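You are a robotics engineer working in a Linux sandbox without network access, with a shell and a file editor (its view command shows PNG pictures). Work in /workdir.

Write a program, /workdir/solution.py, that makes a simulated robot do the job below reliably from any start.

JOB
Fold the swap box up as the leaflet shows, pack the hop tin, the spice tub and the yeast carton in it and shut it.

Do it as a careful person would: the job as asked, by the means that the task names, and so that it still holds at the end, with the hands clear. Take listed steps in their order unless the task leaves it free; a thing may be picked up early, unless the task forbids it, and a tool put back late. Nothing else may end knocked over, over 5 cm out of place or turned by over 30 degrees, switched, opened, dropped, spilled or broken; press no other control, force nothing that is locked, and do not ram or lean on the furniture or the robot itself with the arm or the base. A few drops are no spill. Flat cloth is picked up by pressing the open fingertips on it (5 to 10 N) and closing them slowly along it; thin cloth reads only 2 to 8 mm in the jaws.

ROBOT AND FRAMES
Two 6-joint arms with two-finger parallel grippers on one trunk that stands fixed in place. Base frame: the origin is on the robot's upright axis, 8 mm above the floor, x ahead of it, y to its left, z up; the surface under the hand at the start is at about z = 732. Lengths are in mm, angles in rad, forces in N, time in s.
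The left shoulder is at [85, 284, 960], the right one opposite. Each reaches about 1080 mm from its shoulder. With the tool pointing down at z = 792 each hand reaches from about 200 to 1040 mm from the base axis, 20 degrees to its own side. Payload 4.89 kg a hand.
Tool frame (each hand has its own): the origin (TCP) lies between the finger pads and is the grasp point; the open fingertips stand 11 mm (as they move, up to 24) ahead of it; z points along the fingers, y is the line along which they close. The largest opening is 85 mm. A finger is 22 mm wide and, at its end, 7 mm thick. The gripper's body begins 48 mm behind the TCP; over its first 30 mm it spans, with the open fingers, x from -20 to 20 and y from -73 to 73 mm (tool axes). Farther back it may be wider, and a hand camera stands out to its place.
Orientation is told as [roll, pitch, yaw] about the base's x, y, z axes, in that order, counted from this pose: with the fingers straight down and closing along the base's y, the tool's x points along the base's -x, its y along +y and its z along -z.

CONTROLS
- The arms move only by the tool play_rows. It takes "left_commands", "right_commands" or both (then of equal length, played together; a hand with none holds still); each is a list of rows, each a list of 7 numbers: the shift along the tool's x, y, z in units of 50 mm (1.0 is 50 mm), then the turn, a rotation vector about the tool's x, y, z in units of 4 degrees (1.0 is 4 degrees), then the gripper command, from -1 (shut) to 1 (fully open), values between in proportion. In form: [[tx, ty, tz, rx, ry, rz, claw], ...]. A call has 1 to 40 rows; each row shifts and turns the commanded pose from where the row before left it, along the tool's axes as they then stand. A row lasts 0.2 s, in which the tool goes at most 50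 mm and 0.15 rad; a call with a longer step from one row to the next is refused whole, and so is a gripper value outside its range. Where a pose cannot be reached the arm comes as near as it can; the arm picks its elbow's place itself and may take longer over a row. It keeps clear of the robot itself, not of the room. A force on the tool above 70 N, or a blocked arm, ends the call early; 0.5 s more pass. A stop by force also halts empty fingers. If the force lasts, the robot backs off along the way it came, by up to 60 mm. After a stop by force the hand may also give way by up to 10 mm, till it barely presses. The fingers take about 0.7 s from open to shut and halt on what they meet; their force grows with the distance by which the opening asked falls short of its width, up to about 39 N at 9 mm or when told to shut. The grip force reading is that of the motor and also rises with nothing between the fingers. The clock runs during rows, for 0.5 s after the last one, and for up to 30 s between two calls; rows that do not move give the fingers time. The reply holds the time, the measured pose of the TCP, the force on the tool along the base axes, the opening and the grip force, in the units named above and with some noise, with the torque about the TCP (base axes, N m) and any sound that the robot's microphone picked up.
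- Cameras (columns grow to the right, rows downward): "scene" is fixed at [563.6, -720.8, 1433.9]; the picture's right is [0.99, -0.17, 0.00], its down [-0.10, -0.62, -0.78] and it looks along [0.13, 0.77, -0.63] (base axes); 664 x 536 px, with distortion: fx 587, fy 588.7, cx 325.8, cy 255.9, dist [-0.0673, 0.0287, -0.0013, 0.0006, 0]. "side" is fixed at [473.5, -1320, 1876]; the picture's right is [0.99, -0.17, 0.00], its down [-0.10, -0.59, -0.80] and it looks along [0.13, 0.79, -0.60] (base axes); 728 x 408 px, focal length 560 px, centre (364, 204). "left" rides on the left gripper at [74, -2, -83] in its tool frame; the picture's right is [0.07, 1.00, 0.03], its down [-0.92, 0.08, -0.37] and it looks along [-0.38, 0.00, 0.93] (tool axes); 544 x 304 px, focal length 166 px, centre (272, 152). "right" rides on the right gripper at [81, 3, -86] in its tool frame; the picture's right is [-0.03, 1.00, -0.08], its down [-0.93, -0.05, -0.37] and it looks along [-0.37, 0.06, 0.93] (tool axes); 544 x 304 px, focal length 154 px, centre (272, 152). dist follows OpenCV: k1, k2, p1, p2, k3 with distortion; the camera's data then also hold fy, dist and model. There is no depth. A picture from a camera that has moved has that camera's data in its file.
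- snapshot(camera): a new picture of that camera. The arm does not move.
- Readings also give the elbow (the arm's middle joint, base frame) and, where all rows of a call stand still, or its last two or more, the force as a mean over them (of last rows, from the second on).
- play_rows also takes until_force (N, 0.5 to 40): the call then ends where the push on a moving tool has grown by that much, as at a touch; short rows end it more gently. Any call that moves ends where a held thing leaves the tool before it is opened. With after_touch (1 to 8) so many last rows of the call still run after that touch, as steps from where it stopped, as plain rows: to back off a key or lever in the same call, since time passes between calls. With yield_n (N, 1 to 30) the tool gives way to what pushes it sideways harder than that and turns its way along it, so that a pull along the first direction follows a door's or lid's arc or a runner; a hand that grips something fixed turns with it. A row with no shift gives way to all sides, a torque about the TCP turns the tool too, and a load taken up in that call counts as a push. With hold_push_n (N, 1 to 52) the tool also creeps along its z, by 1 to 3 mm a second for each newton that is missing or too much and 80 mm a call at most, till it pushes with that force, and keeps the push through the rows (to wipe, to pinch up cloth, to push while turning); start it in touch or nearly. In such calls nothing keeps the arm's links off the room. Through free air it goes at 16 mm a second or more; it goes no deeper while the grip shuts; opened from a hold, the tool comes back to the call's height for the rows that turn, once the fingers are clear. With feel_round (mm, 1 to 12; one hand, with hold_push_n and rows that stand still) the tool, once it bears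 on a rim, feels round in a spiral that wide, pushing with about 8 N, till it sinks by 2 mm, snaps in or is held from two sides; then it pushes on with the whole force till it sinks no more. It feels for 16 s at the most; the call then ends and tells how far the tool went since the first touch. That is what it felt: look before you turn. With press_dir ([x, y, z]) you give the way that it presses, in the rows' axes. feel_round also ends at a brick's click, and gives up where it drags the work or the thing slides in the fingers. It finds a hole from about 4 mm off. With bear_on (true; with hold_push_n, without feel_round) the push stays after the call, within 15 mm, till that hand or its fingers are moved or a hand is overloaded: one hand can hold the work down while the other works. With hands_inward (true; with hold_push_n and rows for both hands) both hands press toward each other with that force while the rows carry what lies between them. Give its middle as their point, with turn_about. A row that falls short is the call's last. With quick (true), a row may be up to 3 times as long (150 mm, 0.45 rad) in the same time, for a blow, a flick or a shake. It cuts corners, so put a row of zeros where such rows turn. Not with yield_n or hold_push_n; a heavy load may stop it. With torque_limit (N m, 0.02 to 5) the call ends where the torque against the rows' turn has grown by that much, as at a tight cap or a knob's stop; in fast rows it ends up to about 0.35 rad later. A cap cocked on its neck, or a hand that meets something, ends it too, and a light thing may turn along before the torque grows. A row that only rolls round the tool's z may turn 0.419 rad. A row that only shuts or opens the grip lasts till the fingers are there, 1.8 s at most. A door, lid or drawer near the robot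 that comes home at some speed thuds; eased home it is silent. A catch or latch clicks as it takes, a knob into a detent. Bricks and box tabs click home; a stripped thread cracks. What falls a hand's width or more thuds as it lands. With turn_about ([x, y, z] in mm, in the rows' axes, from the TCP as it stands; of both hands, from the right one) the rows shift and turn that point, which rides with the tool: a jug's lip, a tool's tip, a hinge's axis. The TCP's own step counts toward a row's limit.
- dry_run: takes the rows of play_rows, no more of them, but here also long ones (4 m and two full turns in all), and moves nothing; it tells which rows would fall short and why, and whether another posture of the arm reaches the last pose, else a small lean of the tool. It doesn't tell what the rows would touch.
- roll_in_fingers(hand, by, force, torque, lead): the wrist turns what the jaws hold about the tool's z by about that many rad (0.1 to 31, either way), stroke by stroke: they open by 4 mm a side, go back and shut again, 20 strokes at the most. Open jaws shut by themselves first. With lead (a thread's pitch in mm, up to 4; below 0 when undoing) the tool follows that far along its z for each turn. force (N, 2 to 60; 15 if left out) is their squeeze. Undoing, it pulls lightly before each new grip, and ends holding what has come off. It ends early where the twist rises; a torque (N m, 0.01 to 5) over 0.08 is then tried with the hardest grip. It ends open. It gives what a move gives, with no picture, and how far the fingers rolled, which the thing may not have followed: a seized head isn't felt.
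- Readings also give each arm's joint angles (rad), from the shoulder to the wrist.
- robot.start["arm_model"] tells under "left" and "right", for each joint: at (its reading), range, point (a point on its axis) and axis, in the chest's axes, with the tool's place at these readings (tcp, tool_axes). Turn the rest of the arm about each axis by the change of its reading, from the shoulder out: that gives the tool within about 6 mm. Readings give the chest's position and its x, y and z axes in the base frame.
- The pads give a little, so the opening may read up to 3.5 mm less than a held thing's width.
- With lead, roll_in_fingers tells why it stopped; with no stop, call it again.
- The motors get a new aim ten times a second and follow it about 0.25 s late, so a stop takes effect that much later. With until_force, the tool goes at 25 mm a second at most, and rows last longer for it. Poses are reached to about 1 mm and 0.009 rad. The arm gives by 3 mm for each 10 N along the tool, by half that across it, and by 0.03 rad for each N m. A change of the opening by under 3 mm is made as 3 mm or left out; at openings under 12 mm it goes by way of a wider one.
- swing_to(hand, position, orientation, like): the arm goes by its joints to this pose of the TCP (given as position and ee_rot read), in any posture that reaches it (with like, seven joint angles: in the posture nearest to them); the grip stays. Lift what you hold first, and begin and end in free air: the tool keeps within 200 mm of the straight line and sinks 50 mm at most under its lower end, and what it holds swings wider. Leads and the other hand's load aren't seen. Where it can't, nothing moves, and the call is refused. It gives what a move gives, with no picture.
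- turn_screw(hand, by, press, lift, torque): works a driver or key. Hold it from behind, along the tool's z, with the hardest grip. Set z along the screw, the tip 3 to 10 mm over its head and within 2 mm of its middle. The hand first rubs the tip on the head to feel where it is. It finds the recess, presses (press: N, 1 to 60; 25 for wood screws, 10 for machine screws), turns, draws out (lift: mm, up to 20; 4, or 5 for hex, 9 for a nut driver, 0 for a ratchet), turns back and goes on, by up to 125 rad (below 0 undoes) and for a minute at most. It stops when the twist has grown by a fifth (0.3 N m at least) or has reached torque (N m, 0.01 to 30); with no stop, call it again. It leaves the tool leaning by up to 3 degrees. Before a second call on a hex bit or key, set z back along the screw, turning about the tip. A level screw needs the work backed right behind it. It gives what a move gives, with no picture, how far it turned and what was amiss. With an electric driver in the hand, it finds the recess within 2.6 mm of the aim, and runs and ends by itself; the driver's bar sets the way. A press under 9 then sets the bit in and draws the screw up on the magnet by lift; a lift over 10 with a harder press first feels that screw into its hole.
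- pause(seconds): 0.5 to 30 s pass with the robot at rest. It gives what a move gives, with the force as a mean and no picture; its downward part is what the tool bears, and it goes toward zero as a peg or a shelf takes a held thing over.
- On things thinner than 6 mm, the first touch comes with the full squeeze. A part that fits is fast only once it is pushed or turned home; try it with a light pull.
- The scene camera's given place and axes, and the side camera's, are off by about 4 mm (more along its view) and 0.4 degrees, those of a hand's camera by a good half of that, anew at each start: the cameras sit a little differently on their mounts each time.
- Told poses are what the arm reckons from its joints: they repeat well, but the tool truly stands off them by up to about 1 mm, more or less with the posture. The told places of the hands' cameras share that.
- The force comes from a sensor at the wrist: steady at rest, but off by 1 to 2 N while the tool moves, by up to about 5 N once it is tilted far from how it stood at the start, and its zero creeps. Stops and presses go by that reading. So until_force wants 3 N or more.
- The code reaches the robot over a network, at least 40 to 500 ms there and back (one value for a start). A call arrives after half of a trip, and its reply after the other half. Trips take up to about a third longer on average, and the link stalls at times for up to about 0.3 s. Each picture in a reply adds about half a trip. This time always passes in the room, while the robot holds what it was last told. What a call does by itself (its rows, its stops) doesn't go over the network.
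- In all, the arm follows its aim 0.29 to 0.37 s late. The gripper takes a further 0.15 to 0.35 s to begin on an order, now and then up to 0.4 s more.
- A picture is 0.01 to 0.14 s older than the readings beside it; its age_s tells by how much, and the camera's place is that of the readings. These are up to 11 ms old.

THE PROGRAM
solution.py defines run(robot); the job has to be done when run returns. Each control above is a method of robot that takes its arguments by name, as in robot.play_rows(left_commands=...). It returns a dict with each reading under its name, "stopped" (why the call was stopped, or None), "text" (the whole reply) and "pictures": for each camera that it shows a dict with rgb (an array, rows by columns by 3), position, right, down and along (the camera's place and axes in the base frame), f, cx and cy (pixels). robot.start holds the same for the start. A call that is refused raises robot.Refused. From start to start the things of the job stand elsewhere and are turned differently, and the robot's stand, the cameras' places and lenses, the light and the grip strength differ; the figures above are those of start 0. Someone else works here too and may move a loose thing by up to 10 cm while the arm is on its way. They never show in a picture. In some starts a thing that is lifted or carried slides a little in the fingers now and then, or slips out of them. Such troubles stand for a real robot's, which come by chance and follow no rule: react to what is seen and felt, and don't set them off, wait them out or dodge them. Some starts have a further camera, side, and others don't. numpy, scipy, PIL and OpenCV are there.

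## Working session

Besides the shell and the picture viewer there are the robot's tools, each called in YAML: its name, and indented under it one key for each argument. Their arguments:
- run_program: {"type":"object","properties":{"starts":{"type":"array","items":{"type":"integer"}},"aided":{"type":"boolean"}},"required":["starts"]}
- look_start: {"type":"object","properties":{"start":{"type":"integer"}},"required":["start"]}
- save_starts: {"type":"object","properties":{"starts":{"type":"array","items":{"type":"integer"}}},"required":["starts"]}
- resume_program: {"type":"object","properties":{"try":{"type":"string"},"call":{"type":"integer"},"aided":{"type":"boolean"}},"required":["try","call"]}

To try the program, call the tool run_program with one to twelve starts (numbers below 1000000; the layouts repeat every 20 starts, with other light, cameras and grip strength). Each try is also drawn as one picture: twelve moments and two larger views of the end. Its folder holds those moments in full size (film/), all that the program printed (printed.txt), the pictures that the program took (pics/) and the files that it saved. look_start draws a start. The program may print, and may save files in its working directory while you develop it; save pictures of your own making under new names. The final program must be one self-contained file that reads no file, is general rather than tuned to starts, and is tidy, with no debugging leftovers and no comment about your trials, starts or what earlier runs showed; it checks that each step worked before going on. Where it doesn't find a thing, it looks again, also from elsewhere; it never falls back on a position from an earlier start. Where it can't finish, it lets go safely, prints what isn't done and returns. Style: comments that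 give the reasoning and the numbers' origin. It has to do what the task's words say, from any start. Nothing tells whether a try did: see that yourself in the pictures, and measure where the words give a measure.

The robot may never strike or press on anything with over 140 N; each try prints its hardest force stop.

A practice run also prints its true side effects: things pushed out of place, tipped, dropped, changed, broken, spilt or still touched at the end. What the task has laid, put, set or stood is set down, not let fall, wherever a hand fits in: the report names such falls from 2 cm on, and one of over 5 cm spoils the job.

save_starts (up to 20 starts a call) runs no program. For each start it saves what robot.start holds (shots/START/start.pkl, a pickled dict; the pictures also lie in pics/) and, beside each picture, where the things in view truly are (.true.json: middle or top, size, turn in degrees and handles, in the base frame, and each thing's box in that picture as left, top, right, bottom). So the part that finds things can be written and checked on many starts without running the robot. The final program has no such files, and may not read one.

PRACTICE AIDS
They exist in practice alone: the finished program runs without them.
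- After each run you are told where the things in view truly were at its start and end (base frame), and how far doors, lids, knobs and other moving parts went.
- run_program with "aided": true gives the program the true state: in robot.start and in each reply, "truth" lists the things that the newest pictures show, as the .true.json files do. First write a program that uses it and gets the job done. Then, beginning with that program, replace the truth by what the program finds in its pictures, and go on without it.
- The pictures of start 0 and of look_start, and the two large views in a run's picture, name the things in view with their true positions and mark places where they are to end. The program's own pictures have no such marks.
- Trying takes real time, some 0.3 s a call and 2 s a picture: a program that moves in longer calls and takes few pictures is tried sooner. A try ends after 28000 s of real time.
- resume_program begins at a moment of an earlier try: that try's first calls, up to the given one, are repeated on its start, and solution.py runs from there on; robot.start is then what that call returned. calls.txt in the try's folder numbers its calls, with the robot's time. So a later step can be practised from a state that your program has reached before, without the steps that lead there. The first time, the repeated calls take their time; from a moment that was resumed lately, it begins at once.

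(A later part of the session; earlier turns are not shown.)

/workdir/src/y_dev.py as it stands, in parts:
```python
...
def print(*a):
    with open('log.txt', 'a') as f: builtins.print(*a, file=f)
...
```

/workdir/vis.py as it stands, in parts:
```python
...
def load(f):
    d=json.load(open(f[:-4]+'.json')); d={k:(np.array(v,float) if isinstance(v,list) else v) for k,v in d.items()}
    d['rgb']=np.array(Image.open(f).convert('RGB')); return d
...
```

run_program:
  starts: [50,51,52,53,54,55,56,57,58,59]
  aided: true

```text
start 50: the program ran to its end; ended at 43 s after 32 calls; force stops 0; side effects: none; picture: runs/041_start50/film.png
truly, at the start (base frame, mm): swap box middle [617.0, -134.0, 739.0], turned 20.0 degrees; hop tin middle [547.0, -568.0, 748.0], turned -177.0 degrees; swap box inside top [616.0, -133.0, 740.0], turned 20.0 degrees; spice tub middle [817.0, 6.0, 748.0], turned 47.0 degrees; yeast carton middle [624.0, 315.0, 747.0], turned 138.0 degrees; swap box lid middle [543.0, 64.0, 739.0], turned to 0.0 degrees (shut 90.0, open 0.0); swap box lid flap middle [509.0, 156.0, 739.0], turned to 0.0 degrees (shut 90.0, open 0.0); swap box right lid wing middle [638.0, 103.0, 739.0], turned to 0.0 degrees (shut 90.0, open 0.0); swap box left lid wing middle [446.0, 31.0, 739.0], turned to 0.0 degrees (shut 90.0, open 0.0); swap box inner wall middle [675.0, -291.0, 739.0], turned to -0.0 degrees (shut 90.0, open 0.0); swap box back wall middle [579.0, -33.0, 739.0], turned to -0.0 degrees (shut 90.0, open 0.0); swap box left front ear middle [548.0, -274.0, 739.0], turned to -0.0 degrees (shut 90.0, open 0.0); swap box wall top middle [665.0, -264.0, 739.0], turned to -0.0 degrees (shut 90.0, open 0.0); swap box right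 back ear middle [685.0, 6.0, 739.0], turned to 0.0 degrees (shut 90.0, open 0.0); swap box front wall middle [654.0, -236.0, 739.0], turned to -0.0 degrees (shut 90.0, open 0.0); swap box left back ear middle [473.0, -73.0, 739.0], turned to 0.0 degrees (shut 90.0, open 0.0)
truly, at the end (base frame, mm): swap box middle [617.0, -134.0, 739.0], turned 20.0 degrees; hop tin middle [547.0, -568.0, 748.0], turned -177.0 degrees; swap box inside top [616.0, -133.0, 740.0], turned 20.0 degrees; spice tub middle [817.0, 6.0, 748.0], turned 47.0 degrees; yeast carton middle [624.0, 315.0, 747.0], turned 138.0 degrees; leaflet middle [942.0, -142.0, 870.0], turned -98.0 degrees; swap box left front ear middle [548.0, -274.0, 739.0], turned to -0.0 degrees (shut 90.0, open 0.0); empty beer bottle middle [956.0, 224.0, 852.0], turned 172.0 degrees; swap box right back ear middle [685.0, 6.0, 739.0], turned to 0.0 degrees (shut 90.0, open 0.0); swap box right side middle [723.0, -95.0, 739.0], turned to -0.0 degrees (shut 90.0, open 0.0); swap box inner wall middle [675.0, -291.0, 739.0], turned to -0.0 degrees (shut 90.0, open 0.0); swap box wall top middle [665.0, -264.0, 739.0], turned to -0.0 degrees (shut 90.0, open 0.0); swap box front wall middle [654.0, -236.0, 739.0], turned to -0.0 degrees (shut 90.0, open 0.0); swap box right lid wing middle [638.0, 103.0, 739.0], turned to 0.0 degrees (shut 90.0, open 0.0); swap box left side middle [511.0, -174.0, 739.0], turned to -0.0 degrees (shut 90.0, open 0.0); swap box right front ear middle [760.0, -196.0, 739.0], turned to -0.0 degrees (shut 90.0, open 0.0)
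truly, parts that move: swap box lid turns from 90 (shut) to 0 (open) degrees: 0 at the start, 0 to 0 on the way, 0 at the end; swap box lid flap turns from 90 (shut) to 0 (open) degrees: 0 at the start, 0 to 0 on the way, 0 at the end; swap box right lid wing turns from 90 (shut) to 0 (open) degrees: 0 at the start, 0 to 0 on the way, 0 at the end; swap box left lid wing turns from 90 (shut) to 0 (open) degrees: 0 at the start, 0 to 0 on the way, 0 at the end; swap box inner wall turns from 90 (shut) to 0 (open) degrees: -0 at the start, -0 to -0 on the way, -0 at the end; swap box back wall turns from 90 (shut) to 0 (open) degrees: -0 at the start, -0 to -0 on the way, -0 at the end; swap box left front ear turns from 90 (shut) to 0 (open) degrees: -0 at the start, -0 to -0 on the way, -0 at the end; swap box wall top turns from 90 (shut) to 0 (open) degrees: -0 at the start, -0 to -0 on the way, -0 at the end

start 51: the program ran to its end; ended at 42 s after 32 calls; force stops 0; side effects: none; picture: runs/041_start51/film.png
truly, at the start (base frame, mm): swap box middle [492.0, -45.0, 743.0], turned -27.0 degrees; hop tin middle [490.0, 403.0, 752.0], turned 154.0 degrees; swap box inside top [493.0, -43.0, 744.0], turned -27.0 degrees; spice tub middle [647.0, 404.0, 752.0], turned -117.0 degrees; yeast carton middle [528.0, -300.0, 752.0], turned 151.0 degrees; swap box lid flap middle [632.0, 231.0, 743.0], turned to 0.0 degrees (shut 90.0, open 0.0); swap box left lid wing middle [498.0, 193.0, 743.0], turned to 0.0 degrees (shut 90.0, open 0.0); swap box lid middle [588.0, 144.0, 743.0], turned to 0.0 degrees (shut 90.0, open 0.0); swap box right side middle [593.0, -96.0, 743.0], turned to -0.0 degrees (shut 90.0, open 0.0); swap box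 right front ear middle [545.0, -192.0, 743.0], turned to -0.0 degrees (shut 90.0, open 0.0); swap box front wall middle [444.0, -142.0, 743.0], turned to -0.0 degrees (shut 90.0, open 0.0); swap box wall top middle [430.0, -168.0, 743.0], turned to -0.0 degrees (shut 90.0, open 0.0); swap box inner wall middle [417.0, -195.0, 743.0], turned to 0.0 degrees (shut 90.0, open 0.0); swap box right back ear middle [642.0, 0.0, 743.0], turned to 0.0 degrees (shut 90.0, open 0.0); swap box right lid wing middle [681.0, 100.0, 743.0], turned to 0.0 degrees (shut 90.0, open 0.0); swap box back wall middle [541.0, 52.0, 743.0], turned to -0.0 degrees (shut 90.0, open 0.0)
truly, at the end (base frame, mm): swap box middle [492.0, -45.0, 743.0], turned -27.0 degrees; hop tin middle [490.0, 403.0, 752.0], turned 154.0 degrees; swap box inside top [493.0, -43.0, 744.0], turned -27.0 degrees; spice tub middle [647.0, 404.0, 752.0], turned -117.0 degrees; yeast carton middle [528.0, -300.0, 752.0], turned 151.0 degrees; winter ale bottle middle [723.0, 606.0, 857.0], turned -133.0 degrees; swap box lid flap middle [632.0, 231.0, 743.0], turned to 0.0 degrees (shut 90.0, open 0.0); swap box right front ear middle [545.0, -192.0, 743.0], turned to -0.0 degrees (shut 90.0, open 0.0); swap box left lid wing middle [498.0, 193.0, 743.0], turned to 0.0 degrees (shut 90.0, open 0.0); swap box inner wall middle [417.0, -195.0, 743.0], turned to 0.0 degrees (shut 90.0, open 0.0); swap box wall top middle [430.0, -168.0, 743.0], turned to -0.0 degrees (shut 90.0, open 0.0); swap box lid middle [588.0, 144.0, 743.0], turned to 0.0 degrees (shut 90.0, open 0.0); swap box front wall middle [444.0, -142.0, 743.0], turned to -0.0 degrees (shut 90.0, open 0.0)
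truly, parts that move: swap box lid flap turns from 90 (shut) to 0 (open) degrees: 0 at the start, 0 to 0 on the way, 0 at the end; swap box left lid wing turns from 90 (shut) to 0 (open) degrees: 0 at the start, 0 to 0 on the way, 0 at the end; swap box lid turns from 90 (shut) to 0 (open) degrees: 0 at the start, 0 to 0 on the way, 0 at the end; swap box right side turns from 90 (shut) to 0 (open) degrees: -0 at the start, -0 to -0 on the way, -0 at the end; swap box right front ear turns from 90 (shut) to 0 (open) degrees: -0 at the start, -0 to -0 on the way, -0 at the end; swap box front wall turns from 90 (shut) to 0 (open) degrees: -0 at the start, -0 to -0 on the way, -0 at the end; swap box wall top turns from 90 (shut) to 0 (open) degrees: -0 at the start, -0 to -0 on the way, -0 at the end; swap box inner wall turns from 90 (shut) to 0 (open) degrees: 0 at the start, 0 to 0 on the way, 0 at the end

start 52: the program ran to its end; ended at 61 s after 32 calls; force stops 0; side effects: none; picture: runs/041_start52/film.png
truly, at the start (base frame, mm): swap box middle [578.0, 233.0, 750.0], turned -175.0 degrees; hop tin middle [808.0, -82.0, 759.0], turned -108.0 degrees; swap box inside top [578.0, 232.0, 751.0], turned -175.0 degrees; spice tub middle [370.0, 530.0, 760.0], turned 89.0 degrees; yeast carton middle [421.0, 438.0, 758.0], turned 106.0 degrees; swap box lid flap middle [607.0, -75.0, 750.0], turned to 0.0 degrees (shut 90.0, open 0.0); swap box lid middle [597.0, 23.0, 750.0], turned to 0.0 degrees (shut 90.0, open 0.0); swap box left lid wing middle [700.0, 29.0, 750.0], turned to 0.0 degrees (shut 90.0, open 0.0); swap box right lid wing middle [496.0, 10.0, 750.0], turned to 0.0 degrees (shut 90.0, open 0.0); swap box back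 wall middle [588.0, 126.0, 750.0], turned to -0.0 degrees (shut 90.0, open 0.0); swap box left back ear middle [700.0, 137.0, 750.0], turned to 0.0 degrees (shut 90.0, open 0.0); swap box right back ear middle [475.0, 116.0, 750.0], turned to 0.0 degrees (shut 90.0, open 0.0); swap box right front ear middle [455.0, 330.0, 750.0], turned to -0.0 degrees (shut 90.0, open 0.0); swap box inner wall middle [562.0, 400.0, 750.0], turned to -0.0 degrees (shut 90.0, open 0.0); winter ale bottle middle [355.0, 733.0, 864.0], turned 67.0 degrees; swap box wall top middle [565.0, 371.0, 750.0], turned to -0.0 degrees (shut 90.0, open 0.0)
truly, at the end (base frame, mm): swap box middle [578.0, 233.0, 750.0], turned -175.0 degrees; hop tin middle [808.0, -82.0, 759.0], turned -108.0 degrees; swap box inside top [578.0, 232.0, 751.0], turned -175.0 degrees; spice tub middle [370.0, 530.0, 760.0], turned 89.0 degrees; yeast carton middle [421.0, 438.0, 758.0], turned 106.0 degrees; swap box inner wall middle [562.0, 400.0, 750.0], turned to -0.0 degrees (shut 90.0, open 0.0); swap box wall top middle [565.0, 371.0, 750.0], turned to -0.0 degrees (shut 90.0, open 0.0); swap box front wall middle [568.0, 341.0, 750.0], turned to -0.0 degrees (shut 90.0, open 0.0); swap box right front ear middle [455.0, 330.0, 750.0], turned to -0.0 degrees (shut 90.0, open 0.0); swap box left front ear middle [680.0, 351.0, 750.0], turned to -0.0 degrees (shut 90.0, open 0.0); swap box right side middle [465.0, 223.0, 750.0], turned to -0.0 degrees (shut 90.0, open 0.0); swap box left side middle [690.0, 244.0, 750.0], turned to -0.0 degrees (shut 90.0, open 0.0); leaflet middle [879.0, 377.0, 881.0], turned -68.0 degrees; swap box back wall middle [588.0, 126.0, 750.0], turned to -0.0 degrees (shut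 90.0, open 0.0); swap box right back ear middle [475.0, 116.0, 750.0], turned to 0.0 degrees (shut 90.0, open 0.0)
truly, parts that move: swap box lid flap turns from 90 (shut) to 0 (open) degrees: 0 at the start, 0 to 0 on the way, 0 at the end; swap box lid turns from 90 (shut) to 0 (open) degrees: 0 at the start, 0 to 0 on the way, 0 at the end; swap box left lid wing turns from 90 (shut) to 0 (open) degrees: 0 at the start, 0 to 0 on the way, 0 at the end; swap box right lid wing turns from 90 (shut) to 0 (open) degrees: 0 at the start, 0 to 0 on the way, 0 at the end; swap box back wall turns from 90 (shut) to 0 (open) degrees: -0 at the start, -0 to -0 on the way, -0 at the end; swap box left back ear turns from 90 (shut) to 0 (open) degrees: 0 at the start, 0 to 0 on the way, 0 at the end; swap box right back ear turns from 90 (shut) to 0 (open) degrees: 0 at the start, 0 to 0 on the way, 0 at the end; swap box right front ear turns from 90 (shut) to 0 (open) degrees: -0 at the start, -0 to -0 on the way, -0 at the end

start 53: the program ran to its end; ended at 60 s after 32 calls; force stops 0; side effects: none; picture: runs/041_start53/film.png
truly, at the start (base frame, mm): swap box middle [591.0, 248.0, 739.0], turned -172.0 degrees; hop tin middle [370.0, 385.0, 748.0], turned 153.0 degrees; swap box inside top [591.0, 246.0, 741.0], turned -172.0 degrees; spice tub middle [658.0, -179.0, 749.0], turned -128.0 degrees; yeast carton middle [311.0, 591.0, 747.0], turned 19.0 degrees; swap box right lid wing middle [518.0, 22.0, 739.0], turned to 0.0 degrees (shut 90.0, open 0.0); swap box lid middle [619.0, 39.0, 739.0], turned to 0.0 degrees (shut 90.0, open 0.0); swap box lid flap middle [633.0, -59.0, 739.0], turned to 0.0 degrees (shut 90.0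, open 0.0); swap box right back ear middle [493.0, 126.0, 739.0], turned to 0.0 degrees (shut 90.0, open 0.0); swap box back wall middle [605.0, 141.0, 739.0], turned to -0.0 degrees (shut 90.0, open 0.0); swap box left lid wing middle [721.0, 49.0, 739.0], turned to 0.0 degrees (shut 90.0, open 0.0); winter ale bottle middle [636.0, 732.0, 854.0], turned 104.0 degrees; swap box inner wall middle [568.0, 414.0, 739.0], turned to -0.0 degrees (shut 90.0, open 0.0); swap box right front ear middle [464.0, 339.0, 739.0], turned to -0.0 degrees (shut 90.0, open 0.0); swap box wall top middle [572.0, 385.0, 739.0], turned to -0.0 degrees (shut 90.0, open 0.0); swap box left back ear middle [717.0, 157.0, 739.0], turned to 0.0 degrees (shut 90.0, open 0.0)
truly, at the end (base frame, mm): swap box middle [591.0, 248.0, 739.0], turned -172.0 degrees; hop tin middle [370.0, 385.0, 748.0], turned 153.0 degrees; swap box inside top [591.0, 246.0, 741.0], turned -172.0 degrees; spice tub middle [658.0, -179.0, 749.0], turned -128.0 degrees; yeast carton middle [311.0, 591.0, 747.0], turned 19.0 degrees; swap box inner wall middle [568.0, 414.0, 739.0], turned to -0.0 degrees (shut 90.0, open 0.0); swap box wall top middle [572.0, 385.0, 739.0], turned to -0.0 degrees (shut 90.0, open 0.0); swap box front wall middle [576.0, 355.0, 739.0], turned to -0.0 degrees (shut 90.0, open 0.0); swap box right front ear middle [464.0, 339.0, 739.0], turned to -0.0 degrees (shut 90.0, open 0.0); swap box left front ear middle [688.0, 370.0, 739.0], turned to -0.0 degrees (shut 90.0, open 0.0); swap box right side middle [479.0, 233.0, 739.0], turned to -0.0 degrees (shut 90.0, open 0.0); leaflet middle [849.0, 442.0, 870.0], turned -74.0 degrees; swap box left side middle [703.0, 263.0, 739.0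], turned to -0.0 degrees (shut 90.0, open 0.0); winter ale bottle middle [636.0, 732.0, 854.0], turned 104.0 degrees; swap box back wall middle [605.0, 141.0, 739.0], turned to -0.0 degrees (shut 90.0, open 0.0); swap box right back ear middle [493.0, 126.0, 739.0], turned to 0.0 degrees (shut 90.0, open 0.0)
truly, parts that move: swap box right lid wing turns from 90 (shut) to 0 (open) degrees: 0 at the start, 0 to 0 on the way, 0 at the end; swap box lid turns from 90 (shut) to 0 (open) degrees: 0 at the start, 0 to 0 on the way, 0 at the end; swap box lid flap turns from 90 (shut) to 0 (open) degrees: 0 at the start, 0 to 0 on the way, 0 at the end; swap box right back ear turns from 90 (shut) to 0 (open) degrees: 0 at the start, 0 to 0 on the way, 0 at the end; swap box back wall turns from 90 (shut) to 0 (open) degrees: -0 at the start, -0 to -0 on the way, -0 at the end; swap box left lid wing turns from 90 (shut) to 0 (open) degrees: 0 at the start, 0 to 0 on the way, 0 at the end; swap box inner wall turns from 90 (shut) to 0 (open) degrees: -0 at the start, -0 to -0 on the way, -0 at the end; swap box right front ear turns from 90 (shut) to 0 (open) degrees: -0 at the start, -0 to -0 on the way, -0 at the end

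start 54: the program ran to its end; ended at 47 s after 32 calls; force stops 0; side effects: none; picture: runs/041_start54/film.png
truly, at the start (base frame, mm): swap box middle [807.0, 32.0, 750.0], turned 161.0 degrees; hop tin middle [686.0, -365.0, 759.0], turned -156.0 degrees; swap box inside top [806.0, 30.0, 751.0], turned 161.0 degrees; spice tub middle [725.0, 265.0, 759.0], turned 43.0 degrees; yeast carton middle [884.0, 394.0, 759.0], turned 170.0 degrees; swap box right front ear middle [735.0, 170.0, 750.0], turned to -0.0 degrees (shut 90.0, open 0.0); swap box lid flap middle [705.0, -261.0, 750.0], turned to 0.0 degrees (shut 90.0, open 0.0); swap box right lid wing middle [640.0, -137.0, 750.0], turned to 0.0 degrees (shut 90.0, open 0.0); swap box lid middle [738.0, -168.0, 750.0], turned to 0.0 degrees (shut 90.0, open 0.0); swap box inner wall middle [862.0, 190.0, 750.0], turned to -0.0 degrees (shut 90.0, open 0.0); swap box wall top middle [852.0, 162.0, 750.0], turned to -0.0 degrees (shut 90.0, open 0.0); swap box left lid wing middle [833.0, -204.0, 750.0], turned to 0.0 degrees (shut 90.0, open 0.0); swap box front wall middle [842.0, 134.0, 750.0], turned to -0.0 degrees (shut 90.0, open 0.0); swap box right back ear middle [665.0, -33.0, 750.0], turned to 0.0 degrees (shut 90.0, open 0.0); swap box back wall middle [771.0, -70.0, 750.0], turned to -0.0 degrees (shut 90.0, open 0.0); swap box right side middle [700.0, 69.0, 750.0], turned to -0.0 degrees (shut 90.0, open 0.0)
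truly, at the end (base frame, mm): swap box middle [807.0, 32.0, 750.0], turned 161.0 degrees; hop tin middle [686.0, -365.0, 759.0], turned -156.0 degrees; swap box inside top [806.0, 30.0, 751.0], turned 161.0 degrees; spice tub middle [725.0, 265.0, 759.0], turned 43.0 degrees; yeast carton middle [884.0, 394.0, 759.0], turned 170.0 degrees; bag of trail mix middle [607.0, -576.0, 843.0], turned -37.0 degrees; swap box lid flap middle [705.0, -261.0, 750.0], turned to 0.0 degrees (shut 90.0, open 0.0); swap box right lid wing middle [640.0, -137.0, 750.0], turned to 0.0 degrees (shut 90.0, open 0.0); swap box right front ear middle [735.0, 170.0, 750.0], turned to -0.0 degrees (shut 90.0, open 0.0); swap box lid middle [738.0, -168.0, 750.0], turned to 0.0 degrees (shut 90.0, open 0.0)
truly, parts that move: swap box right front ear turns from 90 (shut) to 0 (open) degrees: -0 at the start, -0 to -0 on the way, -0 at the end; swap box lid flap turns from 90 (shut) to 0 (open) degrees: 0 at the start, 0 to 0 on the way, 0 at the end; swap box right lid wing turns from 90 (shut) to 0 (open) degrees: 0 at the start, 0 to 0 on the way, 0 at the end; swap box lid turns from 90 (shut) to 0 (open) degrees: 0 at the start, 0 to 0 on the way, 0 at the end; swap box inner wall turns from 90 (shut) to 0 (open) degrees: -0 at the start, -0 to -0 on the way, -0 at the end; swap box wall top turns from 90 (shut) to 0 (open) degrees: -0 at the start, -0 to -0 on the way, -0 at the end; swap box left lid wing turns from 90 (shut) to 0 (open) degrees: 0 at the start, 0 to 0 on the way, 0 at the end; swap box front wall turns from 90 (shut) to 0 (open) degrees: -0 at the start, -0 to -0 on the way, -0 at the end

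start 55: the program ran to its end; ended at 50 s after 32 calls; force stops 0; side effects: none; picture: runs/041_start55/film.png
truly, at the start (base frame, mm): swap box middle [708.0, -20.0, 735.0], turned 154.0 degrees; hop tin middle [655.0, 341.0, 745.0], turned 135.0 degrees; swap box inside top [708.0, -22.0, 736.0], turned 154.0 degrees; spice tub middle [502.0, -425.0, 745.0], turned 45.0 degrees; yeast carton middle [801.0, 364.0, 743.0], turned 92.0 degrees; swap box right front ear middle [654.0, 126.0, 735.0], turned to -0.0 degrees (shut 90.0, open 0.0); swap box lid flap middle [573.0, -298.0, 735.0], turned to 0.0 degrees (shut 90.0, open 0.0); swap box lid middle [616.0, -210.0, 735.0], turned to 0.0 degrees (shut 90.0, open 0.0); swap box right lid wing middle [522.0, -168.0, 735.0], turned to 0.0 degrees (shut 90.0, open 0.0); swap box inner wall middle [782.0, 131.0, 735.0], turned to -0.0 degrees (shut 90.0, open 0.0); swap box left lid wing middle [707.0, -258.0, 735.0], turned to 0.0 degrees (shut 90.0, open 0.0); swap box wall top middle [769.0, 104.0, 735.0], turned to -0.0 degrees (shut 90.0, open 0.0); swap box front wall middle [756.0, 77.0, 735.0], turned to -0.0 degrees (shut 90.0, open 0.0); swap box back wall middle [661.0, -117.0, 735.0], turned to -0.0 degrees (shut 90.0, open 0.0); swap box right back ear middle [560.0, -67.0, 735.0], turned to 0.0 degrees (shut 90.0, open 0.0); swap box right side middle [607.0, 30.0, 735.0], turned to -0.0 degrees (shut 90.0, open 0.0)
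truly, at the end (base frame, mm): swap box middle [708.0, -20.0, 735.0], turned 154.0 degrees; hop tin middle [655.0, 341.0, 745.0], turned 135.0 degrees; swap box inside top [708.0, -22.0, 736.0], turned 154.0 degrees; spice tub middle [498.0, -497.0, 745.0], turned 43.0 degrees; yeast carton middle [801.0, 364.0, 743.0], turned 92.0 degrees; screen cleaner middle [525.0, -608.0, 803.0], turned 169.0 degrees; swap box lid flap middle [573.0, -298.0, 735.0], turned to 0.0 degrees (shut 90.0, open 0.0); swap box lid middle [616.0, -210.0, 735.0], turned to 0.0 degrees (shut 90.0, open 0.0); swap box left lid wing middle [707.0, -258.0, 735.0], turned to 0.0 degrees (shut 90.0, open 0.0); swap box right lid wing middle [522.0, -168.0, 735.0], turned to 0.0 degrees (shut 90.0, open 0.0)
truly, parts that move: swap box right front ear turns from 90 (shut) to 0 (open) degrees: -0 at the start, -0 to -0 on the way, -0 at the end; swap box lid flap turns from 90 (shut) to 0 (open) degrees: 0 at the start, 0 to 0 on the way, 0 at the end; swap box lid turns from 90 (shut) to 0 (open) degrees: 0 at the start, 0 to 0 on the way, 0 at the end; swap box right lid wing turns from 90 (shut) to 0 (open) degrees: 0 at the start, 0 to 0 on the way, 0 at the end; swap box inner wall turns from 90 (shut) to 0 (open) degrees: -0 at the start, -0 to -0 on the way, -0 at the end; swap box left lid wing turns from 90 (shut) to 0 (open) degrees: 0 at the start, 0 to 0 on the way, 0 at the end; swap box wall top turns from 90 (shut) to 0 (open) degrees: -0 at the start, -0 to -0 on the way, -0 at the end; swap box front wall turns from 90 (shut) to 0 (open) degrees: -0 at the start, -0 to -0 on the way, -0 at the end

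start 56: the program ran to its end; ended at 42 s after 32 calls; force stops 0; side effects: none; picture: runs/041_start56/film.png
truly, at the start (base frame, mm): swap box middle [537.0, 129.0, 744.0], turned -120.0 degrees; hop tin middle [398.0, 395.0, 753.0], turned 167.0 degrees; swap box inside top [539.0, 128.0, 745.0], turned -120.0 degrees; spice tub middle [598.0, 482.0, 753.0], turned 92.0 degrees; yeast carton middle [493.0, -191.0, 753.0], turned -32.0 degrees; swap box right back ear middle [573.0, -23.0, 744.0], turned to 0.0 degrees (shut 90.0, open 0.0); swap box right lid wing middle [670.0, -69.0, 744.0], turned to 0.0 degrees (shut 90.0, open 0.0); swap box right side middle [480.0, 31.0, 744.0], turned to -0.0 degrees (shut 90.0, open 0.0); swap box back wall middle [631.0, 74.0, 744.0], turned to -0.0 degrees (shut 90.0, open 0.0); swap box lid middle [719.0, 21.0, 744.0], turned to 0.0 degrees (shut 90.0, open 0.0); swap box right front ear middle [387.0, 86.0, 744.0], turned to -0.0 degrees (shut 90.0, open 0.0); swap box left front ear middle [502.0, 280.0, 744.0], turned to -0.0 degrees (shut 90.0, open 0.0); swap box lid flap middle [804.0, -28.0, 744.0], turned to 0.0 degrees (shut 90.0, open 0.0); swap box left back ear middle [687.0, 171.0, 744.0], turned to 0.0 degrees (shut 90.0, open 0.0); swap box front wall middle [444.0, 183.0, 744.0], turned to -0.0 degrees (shut 90.0, open 0.0); swap box left lid wing middle [774.0, 108.0, 744.0], turned to 0.0 degrees (shut 90.0, open 0.0)
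truly, at the end (base frame, mm): swap box middle [537.0, 129.0, 744.0], turned -120.0 degrees; hop tin middle [398.0, 395.0, 753.0], turned 167.0 degrees; swap box inside top [539.0, 128.0, 745.0], turned -120.0 degrees; spice tub middle [598.0, 482.0, 753.0], turned 92.0 degrees; yeast carton middle [493.0, -191.0, 753.0], turned -32.0 degrees; swap box left front ear middle [502.0, 280.0, 744.0], turned to -0.0 degrees (shut 90.0, open 0.0); swap box left side middle [595.0, 226.0, 744.0], turned to -0.0 degrees (shut 90.0, open 0.0); swap box wall top middle [418.0, 199.0, 744.0], turned to -0.0 degrees (shut 90.0, open 0.0); swap box front wall middle [444.0, 183.0, 744.0], turned to -0.0 degrees (shut 90.0, open 0.0); swap box inner wall middle [393.0, 214.0, 744.0], turned to -0.0 degrees (shut 90.0, open 0.0); swap box left back ear middle [687.0, 171.0, 744.0], turned to 0.0 degrees (shut 90.0, open 0.0)
truly, parts that move: swap box right back ear turns from 90 (shut) to 0 (open) degrees: 0 at the start, 0 to 0 on the way, 0 at the end; swap box right lid wing turns from 90 (shut) to 0 (open) degrees: 0 at the start, 0 to 0 on the way, 0 at the end; swap box right side turns from 90 (shut) to 0 (open) degrees: -0 at the start, -0 to -0 on the way, -0 at the end; swap box back wall turns from 90 (shut) to 0 (open) degrees: -0 at the start, -0 to -0 on the way, -0 at the end; swap box lid turns from 90 (shut) to 0 (open) degrees: 0 at the start, 0 to 0 on the way, 0 at the end; swap box right front ear turns from 90 (shut) to 0 (open) degrees: -0 at the start, -0 to -0 on the way, -0 at the end; swap box left front ear turns from 90 (shut) to 0 (open) degrees: -0 at the start, -0 to -0 on the way, -0 at the end; swap box lid flap turns from 90 (shut) to 0 (open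) degrees: 0 at the start, 0 to 0 on the way, 0 at the end

start 57: the program ran to its end; ended at 57 s after 32 calls; force stops 0; side effects: none; picture: runs/041_start57/film.png
truly, at the start (base frame, mm): swap box middle [470.0, 146.0, 743.0], turned -164.0 degrees; hop tin middle [484.0, -231.0, 753.0], turned -18.0 degrees; swap box inside top [471.0, 145.0, 744.0], turned -164.0 degrees; spice tub middle [440.0, 473.0, 753.0], turned 88.0 degrees; yeast carton middle [324.0, 395.0, 751.0], turned -31.0 degrees; swap box inner wall middle [425.0, 308.0, 743.0], turned to -0.0 degrees (shut 90.0, open 0.0); swap box back wall middle [500.0, 42.0, 743.0], turned to -0.0 degrees (shut 90.0, open 0.0); swap box lid middle [527.0, -57.0, 743.0], turned to 0.0 degrees (shut 90.0, open 0.0); swap box left lid wing middle [627.0, -33.0, 743.0], turned to 0.0 degrees (shut 90.0, open 0.0); swap box left back ear middle [608.0, 73.0, 743.0], turned to 0.0 degrees (shut 90.0, open 0.0); swap box wall top middle [433.0, 279.0, 743.0], turned to -0.0 degrees (shut 90.0, open 0.0); swap box left front ear middle [550.0, 280.0, 743.0], turned to -0.0 degrees (shut 90.0, open 0.0); swap box front wall middle [441.0, 251.0, 743.0], turned to -0.0 degrees (shut 90.0, open 0.0); swap box lid flap middle [554.0, -152.0, 743.0], turned to 0.0 degrees (shut 90.0, open 0.0); swap box right lid wing middle [430.0, -88.0, 743.0], turned to 0.0 degrees (shut 90.0, open 0.0); swap box right back ear middle [391.0, 12.0, 743.0], turned to 0.0 degrees (shut 90.0, open 0.0)
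truly, at the end (base frame, mm): swap box middle [470.0, 146.0, 743.0], turned -164.0 degrees; hop tin middle [524.0, -291.0, 753.0], turned -18.0 degrees; swap box inside top [471.0, 145.0, 744.0], turned -164.0 degrees; spice tub middle [440.0, 473.0, 753.0], turned 88.0 degrees; yeast carton middle [324.0, 395.0, 751.0], turned -31.0 degrees; swap box left front ear middle [550.0, 280.0, 743.0], turned to -0.0 degrees (shut 90.0, open 0.0); swap box inner wall middle [425.0, 308.0, 743.0], turned to -0.0 degrees (shut 90.0, open 0.0); swap box wall top middle [433.0, 279.0, 743.0], turned to -0.0 degrees (shut 90.0, open 0.0); swap box front wall middle [441.0, 251.0, 743.0], turned to -0.0 degrees (shut 90.0, open 0.0); swap box left side middle [579.0, 177.0, 743.0], turned to -0.0 degrees (shut 90.0, open 0.0); swap box lid flap middle [554.0, -152.0, 743.0], turned to 0.0 degrees (shut 90.0, open 0.0); disc case middle [835.0, 540.0, 804.0], turned -160.0 degrees; swap box right front ear middle [332.0, 219.0, 743.0], turned to -0.0 degrees (shut 90.0, open 0.0)
truly, parts that move: swap box inner wall turns from 90 (shut) to 0 (open) degrees: -0 at the start, -0 to -0 on the way, -0 at the end; swap box back wall turns from 90 (shut) to 0 (open) degrees: -0 at the start, -0 to -0 on the way, -0 at the end; swap box lid turns from 90 (shut) to 0 (open) degrees: 0 at the start, 0 to 0 on the way, 0 at the end; swap box left lid wing turns from 90 (shut) to 0 (open) degrees: 0 at the start, 0 to 0 on the way, 0 at the end; swap box left back ear turns from 90 (shut) to 0 (open) degrees: 0 at the start, 0 to 0 on the way, 0 at the end; swap box wall top turns from 90 (shut) to 0 (open) degrees: -0 at the start, -0 to -0 on the way, -0 at the end; swap box left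 front ear turns from 90 (shut) to 0 (open) degrees: -0 at the start, -0 to -0 on the way, -0 at the end; swap box front wall turns from 90 (shut) to 0 (open) degrees: -0 at the start, -0 to -0 on the way, -0 at the end

start 58: the program ran to its end; ended at 48 s after 32 calls; force stops 0; side effects: none; picture: runs/041_start58/film.png
truly, at the start (base frame, mm): swap box middle [572.0, 1.0, 739.0], turned -28.0 degrees; hop tin middle [764.0, 314.0, 748.0], turned -52.0 degrees; swap box inside top [573.0, 2.0, 740.0], turned -28.0 degrees; spice tub middle [608.0, 481.0, 748.0], turned 0.0 degrees; yeast carton middle [399.0, -281.0, 747.0], turned -127.0 degrees; swap box right front ear middle [622.0, -147.0, 739.0], turned to -0.0 degrees (shut 90.0, open 0.0); swap box lid flap middle [717.0, 274.0, 739.0], turned to 0.0 degrees (shut 90.0, open 0.0); swap box left lid wing middle [582.0, 238.0, 739.0], turned to 0.0 degrees (shut 90.0, open 0.0); swap box front wall middle [522.0, -95.0, 739.0], turned to -0.0 degrees (shut 90.0, open 0.0); swap box wall top middle [508.0, -122.0, 739.0], turned to -0.0 degrees (shut 90.0, open 0.0); swap box inner wall middle [494.0, -148.0, 739.0], turned to -0.0 degrees (shut 90.0, open 0.0); swap box right side middle [672.0, -52.0, 739.0], turned to -0.0 degrees (shut 90.0, open 0.0); swap box lid middle [671.0, 187.0, 739.0], turned to 0.0 degrees (shut 90.0, open 0.0); swap box left front ear middle [422.0, -42.0, 739.0], turned to -0.0 degrees (shut 90.0, open 0.0); leaflet middle [860.0, -30.0, 870.0], turned -104.0 degrees; swap box left side middle [472.0, 53.0, 739.0], turned to -0.0 degrees (shut 90.0, open 0.0)
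truly, at the end (base frame, mm): swap box middle [572.0, 1.0, 739.0], turned -28.0 degrees; hop tin middle [764.0, 314.0, 748.0], turned -52.0 degrees; swap box inside top [573.0, 2.0, 740.0], turned -28.0 degrees; spice tub middle [608.0, 481.0, 748.0], turned 0.0 degrees; yeast carton middle [399.0, -281.0, 747.0], turned -127.0 degrees; disc case middle [445.0, -525.0, 800.0], turned 91.0 degrees; swap box left lid wing middle [582.0, 238.0, 739.0], turned to 0.0 degrees (shut 90.0, open 0.0); swap box lid flap middle [717.0, 274.0, 739.0], turned to 0.0 degrees (shut 90.0, open 0.0); swap box lid middle [671.0, 187.0, 739.0], turned to 0.0 degrees (shut 90.0, open 0.0); swap box left back ear middle [523.0, 148.0, 739.0], turned to 0.0 degrees (shut 90.0, open 0.0); swap box inner wall middle [494.0, -148.0, 739.0], turned to -0.0 degrees (shut 90.0, open 0.0); swap box right front ear middle [622.0, -147.0, 739.0], turned to -0.0 degrees (shut 90.0, open 0.0); swap box wall top middle [508.0, -122.0, 739.0], turned to -0.0 degrees (shut 90.0, open 0.0)
truly, parts that move: swap box right front ear turns from 90 (shut) to 0 (open) degrees: -0 at the start, -0 to -0 on the way, -0 at the end; swap box lid flap turns from 90 (shut) to 0 (open) degrees: 0 at the start, 0 to 0 on the way, 0 at the end; swap box left lid wing turns from 90 (shut) to 0 (open) degrees: 0 at the start, 0 to 0 on the way, 0 at the end; swap box front wall turns from 90 (shut) to 0 (open) degrees: -0 at the start, -0 to -0 on the way, -0 at the end; swap box wall top turns from 90 (shut) to 0 (open) degrees: -0 at the start, -0 to -0 on the way, -0 at the end; swap box inner wall turns from 90 (shut) to 0 (open) degrees: -0 at the start, -0 to -0 on the way, -0 at the end; swap box right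 side turns from 90 (shut) to 0 (open) degrees: -0 at the start, -0 to -0 on the way, -0 at the end; swap box lid turns from 90 (shut) to 0 (open) degrees: 0 at the start, 0 to 0 on the way, 0 at the end

start 59: the program ran to its end; ended at 49 s after 32 calls; force stops 0; side effects: none; picture: runs/041_start59/film.png
truly, at the start (base frame, mm): swap box middle [654.0, -30.0, 751.0], turned 177.0 degrees; hop tin middle [478.0, 47.0, 762.0], turned 48.0 degrees; swap box inside top [654.0, -32.0, 753.0], turned 177.0 degrees; spice tub middle [676.0, 255.0, 761.0], turned 149.0 degrees; yeast carton middle [559.0, -450.0, 760.0], turned -34.0 degrees; swap box inner wall middle [663.0, 137.0, 751.0], turned to -0.0 degrees (shut 90.0, open 0.0); swap box right front ear middle [547.0, 83.0, 751.0], turned to -0.0 degrees (shut 90.0, open 0.0); swap box wall top middle [661.0, 108.0, 751.0], turned to -0.0 degrees (shut 90.0, open 0.0); swap box lid flap middle [639.0, -339.0, 751.0], turned to 0.0 degrees (shut 90.0, open 0.0); swap box front wall middle [660.0, 78.0, 751.0], turned to -0.0 degrees (shut 90.0, open 0.0); swap box lid middle [644.0, -241.0, 751.0], turned to 0.0 degrees (shut 90.0, open 0.0); swap box right lid wing middle [541.0, -239.0, 751.0], turned to 0.0 degrees (shut 90.0, open 0.0); swap box left lid wing middle [746.0, -249.0, 751.0], turned to 0.0 degrees (shut 90.0, open 0.0); swap box right side middle [541.0, -24.0, 751.0], turned to -0.0 degrees (shut 90.0, open 0.0); swap box back wall middle [649.0, -138.0, 751.0], turned to -0.0 degrees (shut 90.0, open 0.0); swap box left front ear middle [772.0, 72.0, 751.0], turned to -0.0 degrees (shut 90.0, open 0.0)
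truly, at the end (base frame, mm): swap box middle [654.0, -30.0, 751.0], turned 177.0 degrees; hop tin middle [478.0, 47.0, 762.0], turned 48.0 degrees; swap box inside top [654.0, -32.0, 753.0], turned 177.0 degrees; spice tub middle [676.0, 255.0, 761.0], turned 149.0 degrees; yeast carton middle [559.0, -450.0, 760.0], turned -34.0 degrees; swap box lid flap middle [639.0, -339.0, 751.0], turned to 0.0 degrees (shut 90.0, open 0.0); swap box right lid wing middle [541.0, -239.0, 751.0], turned to 0.0 degrees (shut 90.0, open 0.0); swap box lid middle [644.0, -241.0, 751.0], turned to 0.0 degrees (shut 90.0, open 0.0); swap box left lid wing middle [746.0, -249.0, 751.0], turned to 0.0 degrees (shut 90.0, open 0.0); swap box right back ear middle [536.0, -132.0, 751.0], turned to 0.0 degrees (shut 90.0, open 0.0); swap box back wall middle [649.0, -138.0, 751.0], turned to -0.0 degrees (shut 90.0, open 0.0); swap box inner wall middle [663.0, 137.0, 751.0], turned to -0.0 degrees (shut 90.0, open 0.0)
truly, parts that move: swap box inner wall turns from 90 (shut) to 0 (open) degrees: -0 at the start, -0 to -0 on the way, -0 at the end; swap box right front ear turns from 90 (shut) to 0 (open) degrees: -0 at the start, -0 to -0 on the way, -0 at the end; swap box wall top turns from 90 (shut) to 0 (open) degrees: -0 at the start, -0 to -0 on the way, -0 at the end; swap box lid flap turns from 90 (shut) to 0 (open) degrees: 0 at the start, 0 to 0 on the way, 0 at the end; swap box front wall turns from 90 (shut) to 0 (open) degrees: -0 at the start, -0 to -0 on the way, -0 at the end; swap box lid turns from 90 (shut) to 0 (open) degrees: 0 at the start, 0 to 0 on the way, 0 at the end; swap box right lid wing turns from 90 (shut) to 0 (open) degrees: 0 at the start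, 0 to 0 on the way, 0 at the end; swap box left lid wing turns from 90 (shut) to 0 (open) degrees: 0 at the start, 0 to 0 on the way, 0 at the end
```

```bash
cd /workdir && cat > sv.py <<'E'
import pickle,glob,numpy as np
def data(s): return pickle.load(open(glob.glob(f'/workdir/runs/04[01]_start{s}/data.pkl')[0],'rb'))
E
python3 - <<'E'
import sv,numpy as np
for s in range(40,60):
    D=sv.data(s); t0=D[3]['truth']
    for n in ('hop tin','spice tub','yeast carton','swap box'):
        tr=[(d['tag'],d['last']['time_s'],round(float(np.linalg.norm(np.array(d['truth'][n]['centre'])-t0[n]['centre'])))) for d in D[11:]]
        if tr[-1][2]>2: print(s,n,tr)
names={}
for s in range(40,60):
    for n,v in sv.data(s)[-1]['truth'].items():
        if not n.startswith('swap'): names.setdefault(n,[]).append(v['size'])
for n,v in names.items(): print(n,len(v),np.max(v,0))
E
```

```text
42 spice tub [('H hop tin', 26.5, 0), ('L hop tin', 27.7, 0), ('H spice tub', 33.2, 0), ('L spice tub', 34.5, 59), ('H yeast carton', 40.4, 74), ('L yeast carton', 41.5, 74)]
45 spice tub [('H hop tin', 26.6, 0), ('L hop tin', 28.0, 0), ('H spice tub', 33.9, 0), ('L spice tub', 35.3, 62), ('H yeast carton', 41.1, 62), ('L yeast carton', 42.5, 62)]
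48 yeast carton [('H hop tin', 34.7, 0), ('L hop tin', 36.8, 0), ('H spice tub', 43.0, 0), ('L spice tub', 45.0, 0), ('H yeast carton', 51.4, 0), ('L yeast carton', 53.8, 85)]
55 spice tub [('H hop tin', 30.2, 0), ('L hop tin', 31.6, 0), ('H spice tub', 36.8, 0), ('L spice tub', 38.2, 63), ('H yeast carton', 44.1, 72), ('L yeast carton', 45.5, 72)]
57 hop tin [('H hop tin', 33.4, 0), ('L hop tin', 35.4, 72), ('H spice tub', 42.0, 72), ('L spice tub', 44.1, 72), ('H yeast carton', 51.0, 72), ('L yeast carton', 53.1, 72)]
hop tin 20 [56. 56. 24.]
spice tub 20 [52. 52. 24.]
yeast carton 20 [71. 45. 22.]
leaflet 17 [420. 193. 265.]
empty beer bottle 4 [ 64.  64. 230.]
bag of trail mix 4 [135.  54. 190.]
screen cleaner 4 [ 44.  44. 140.]
marmalade jar 4 [ 72.  68. 108.]
winter ale bottle 9 [ 64.  62. 232.]
disc case 5 [ 14. 140. 125.]
book 1 [ 30. 160. 212.]
```

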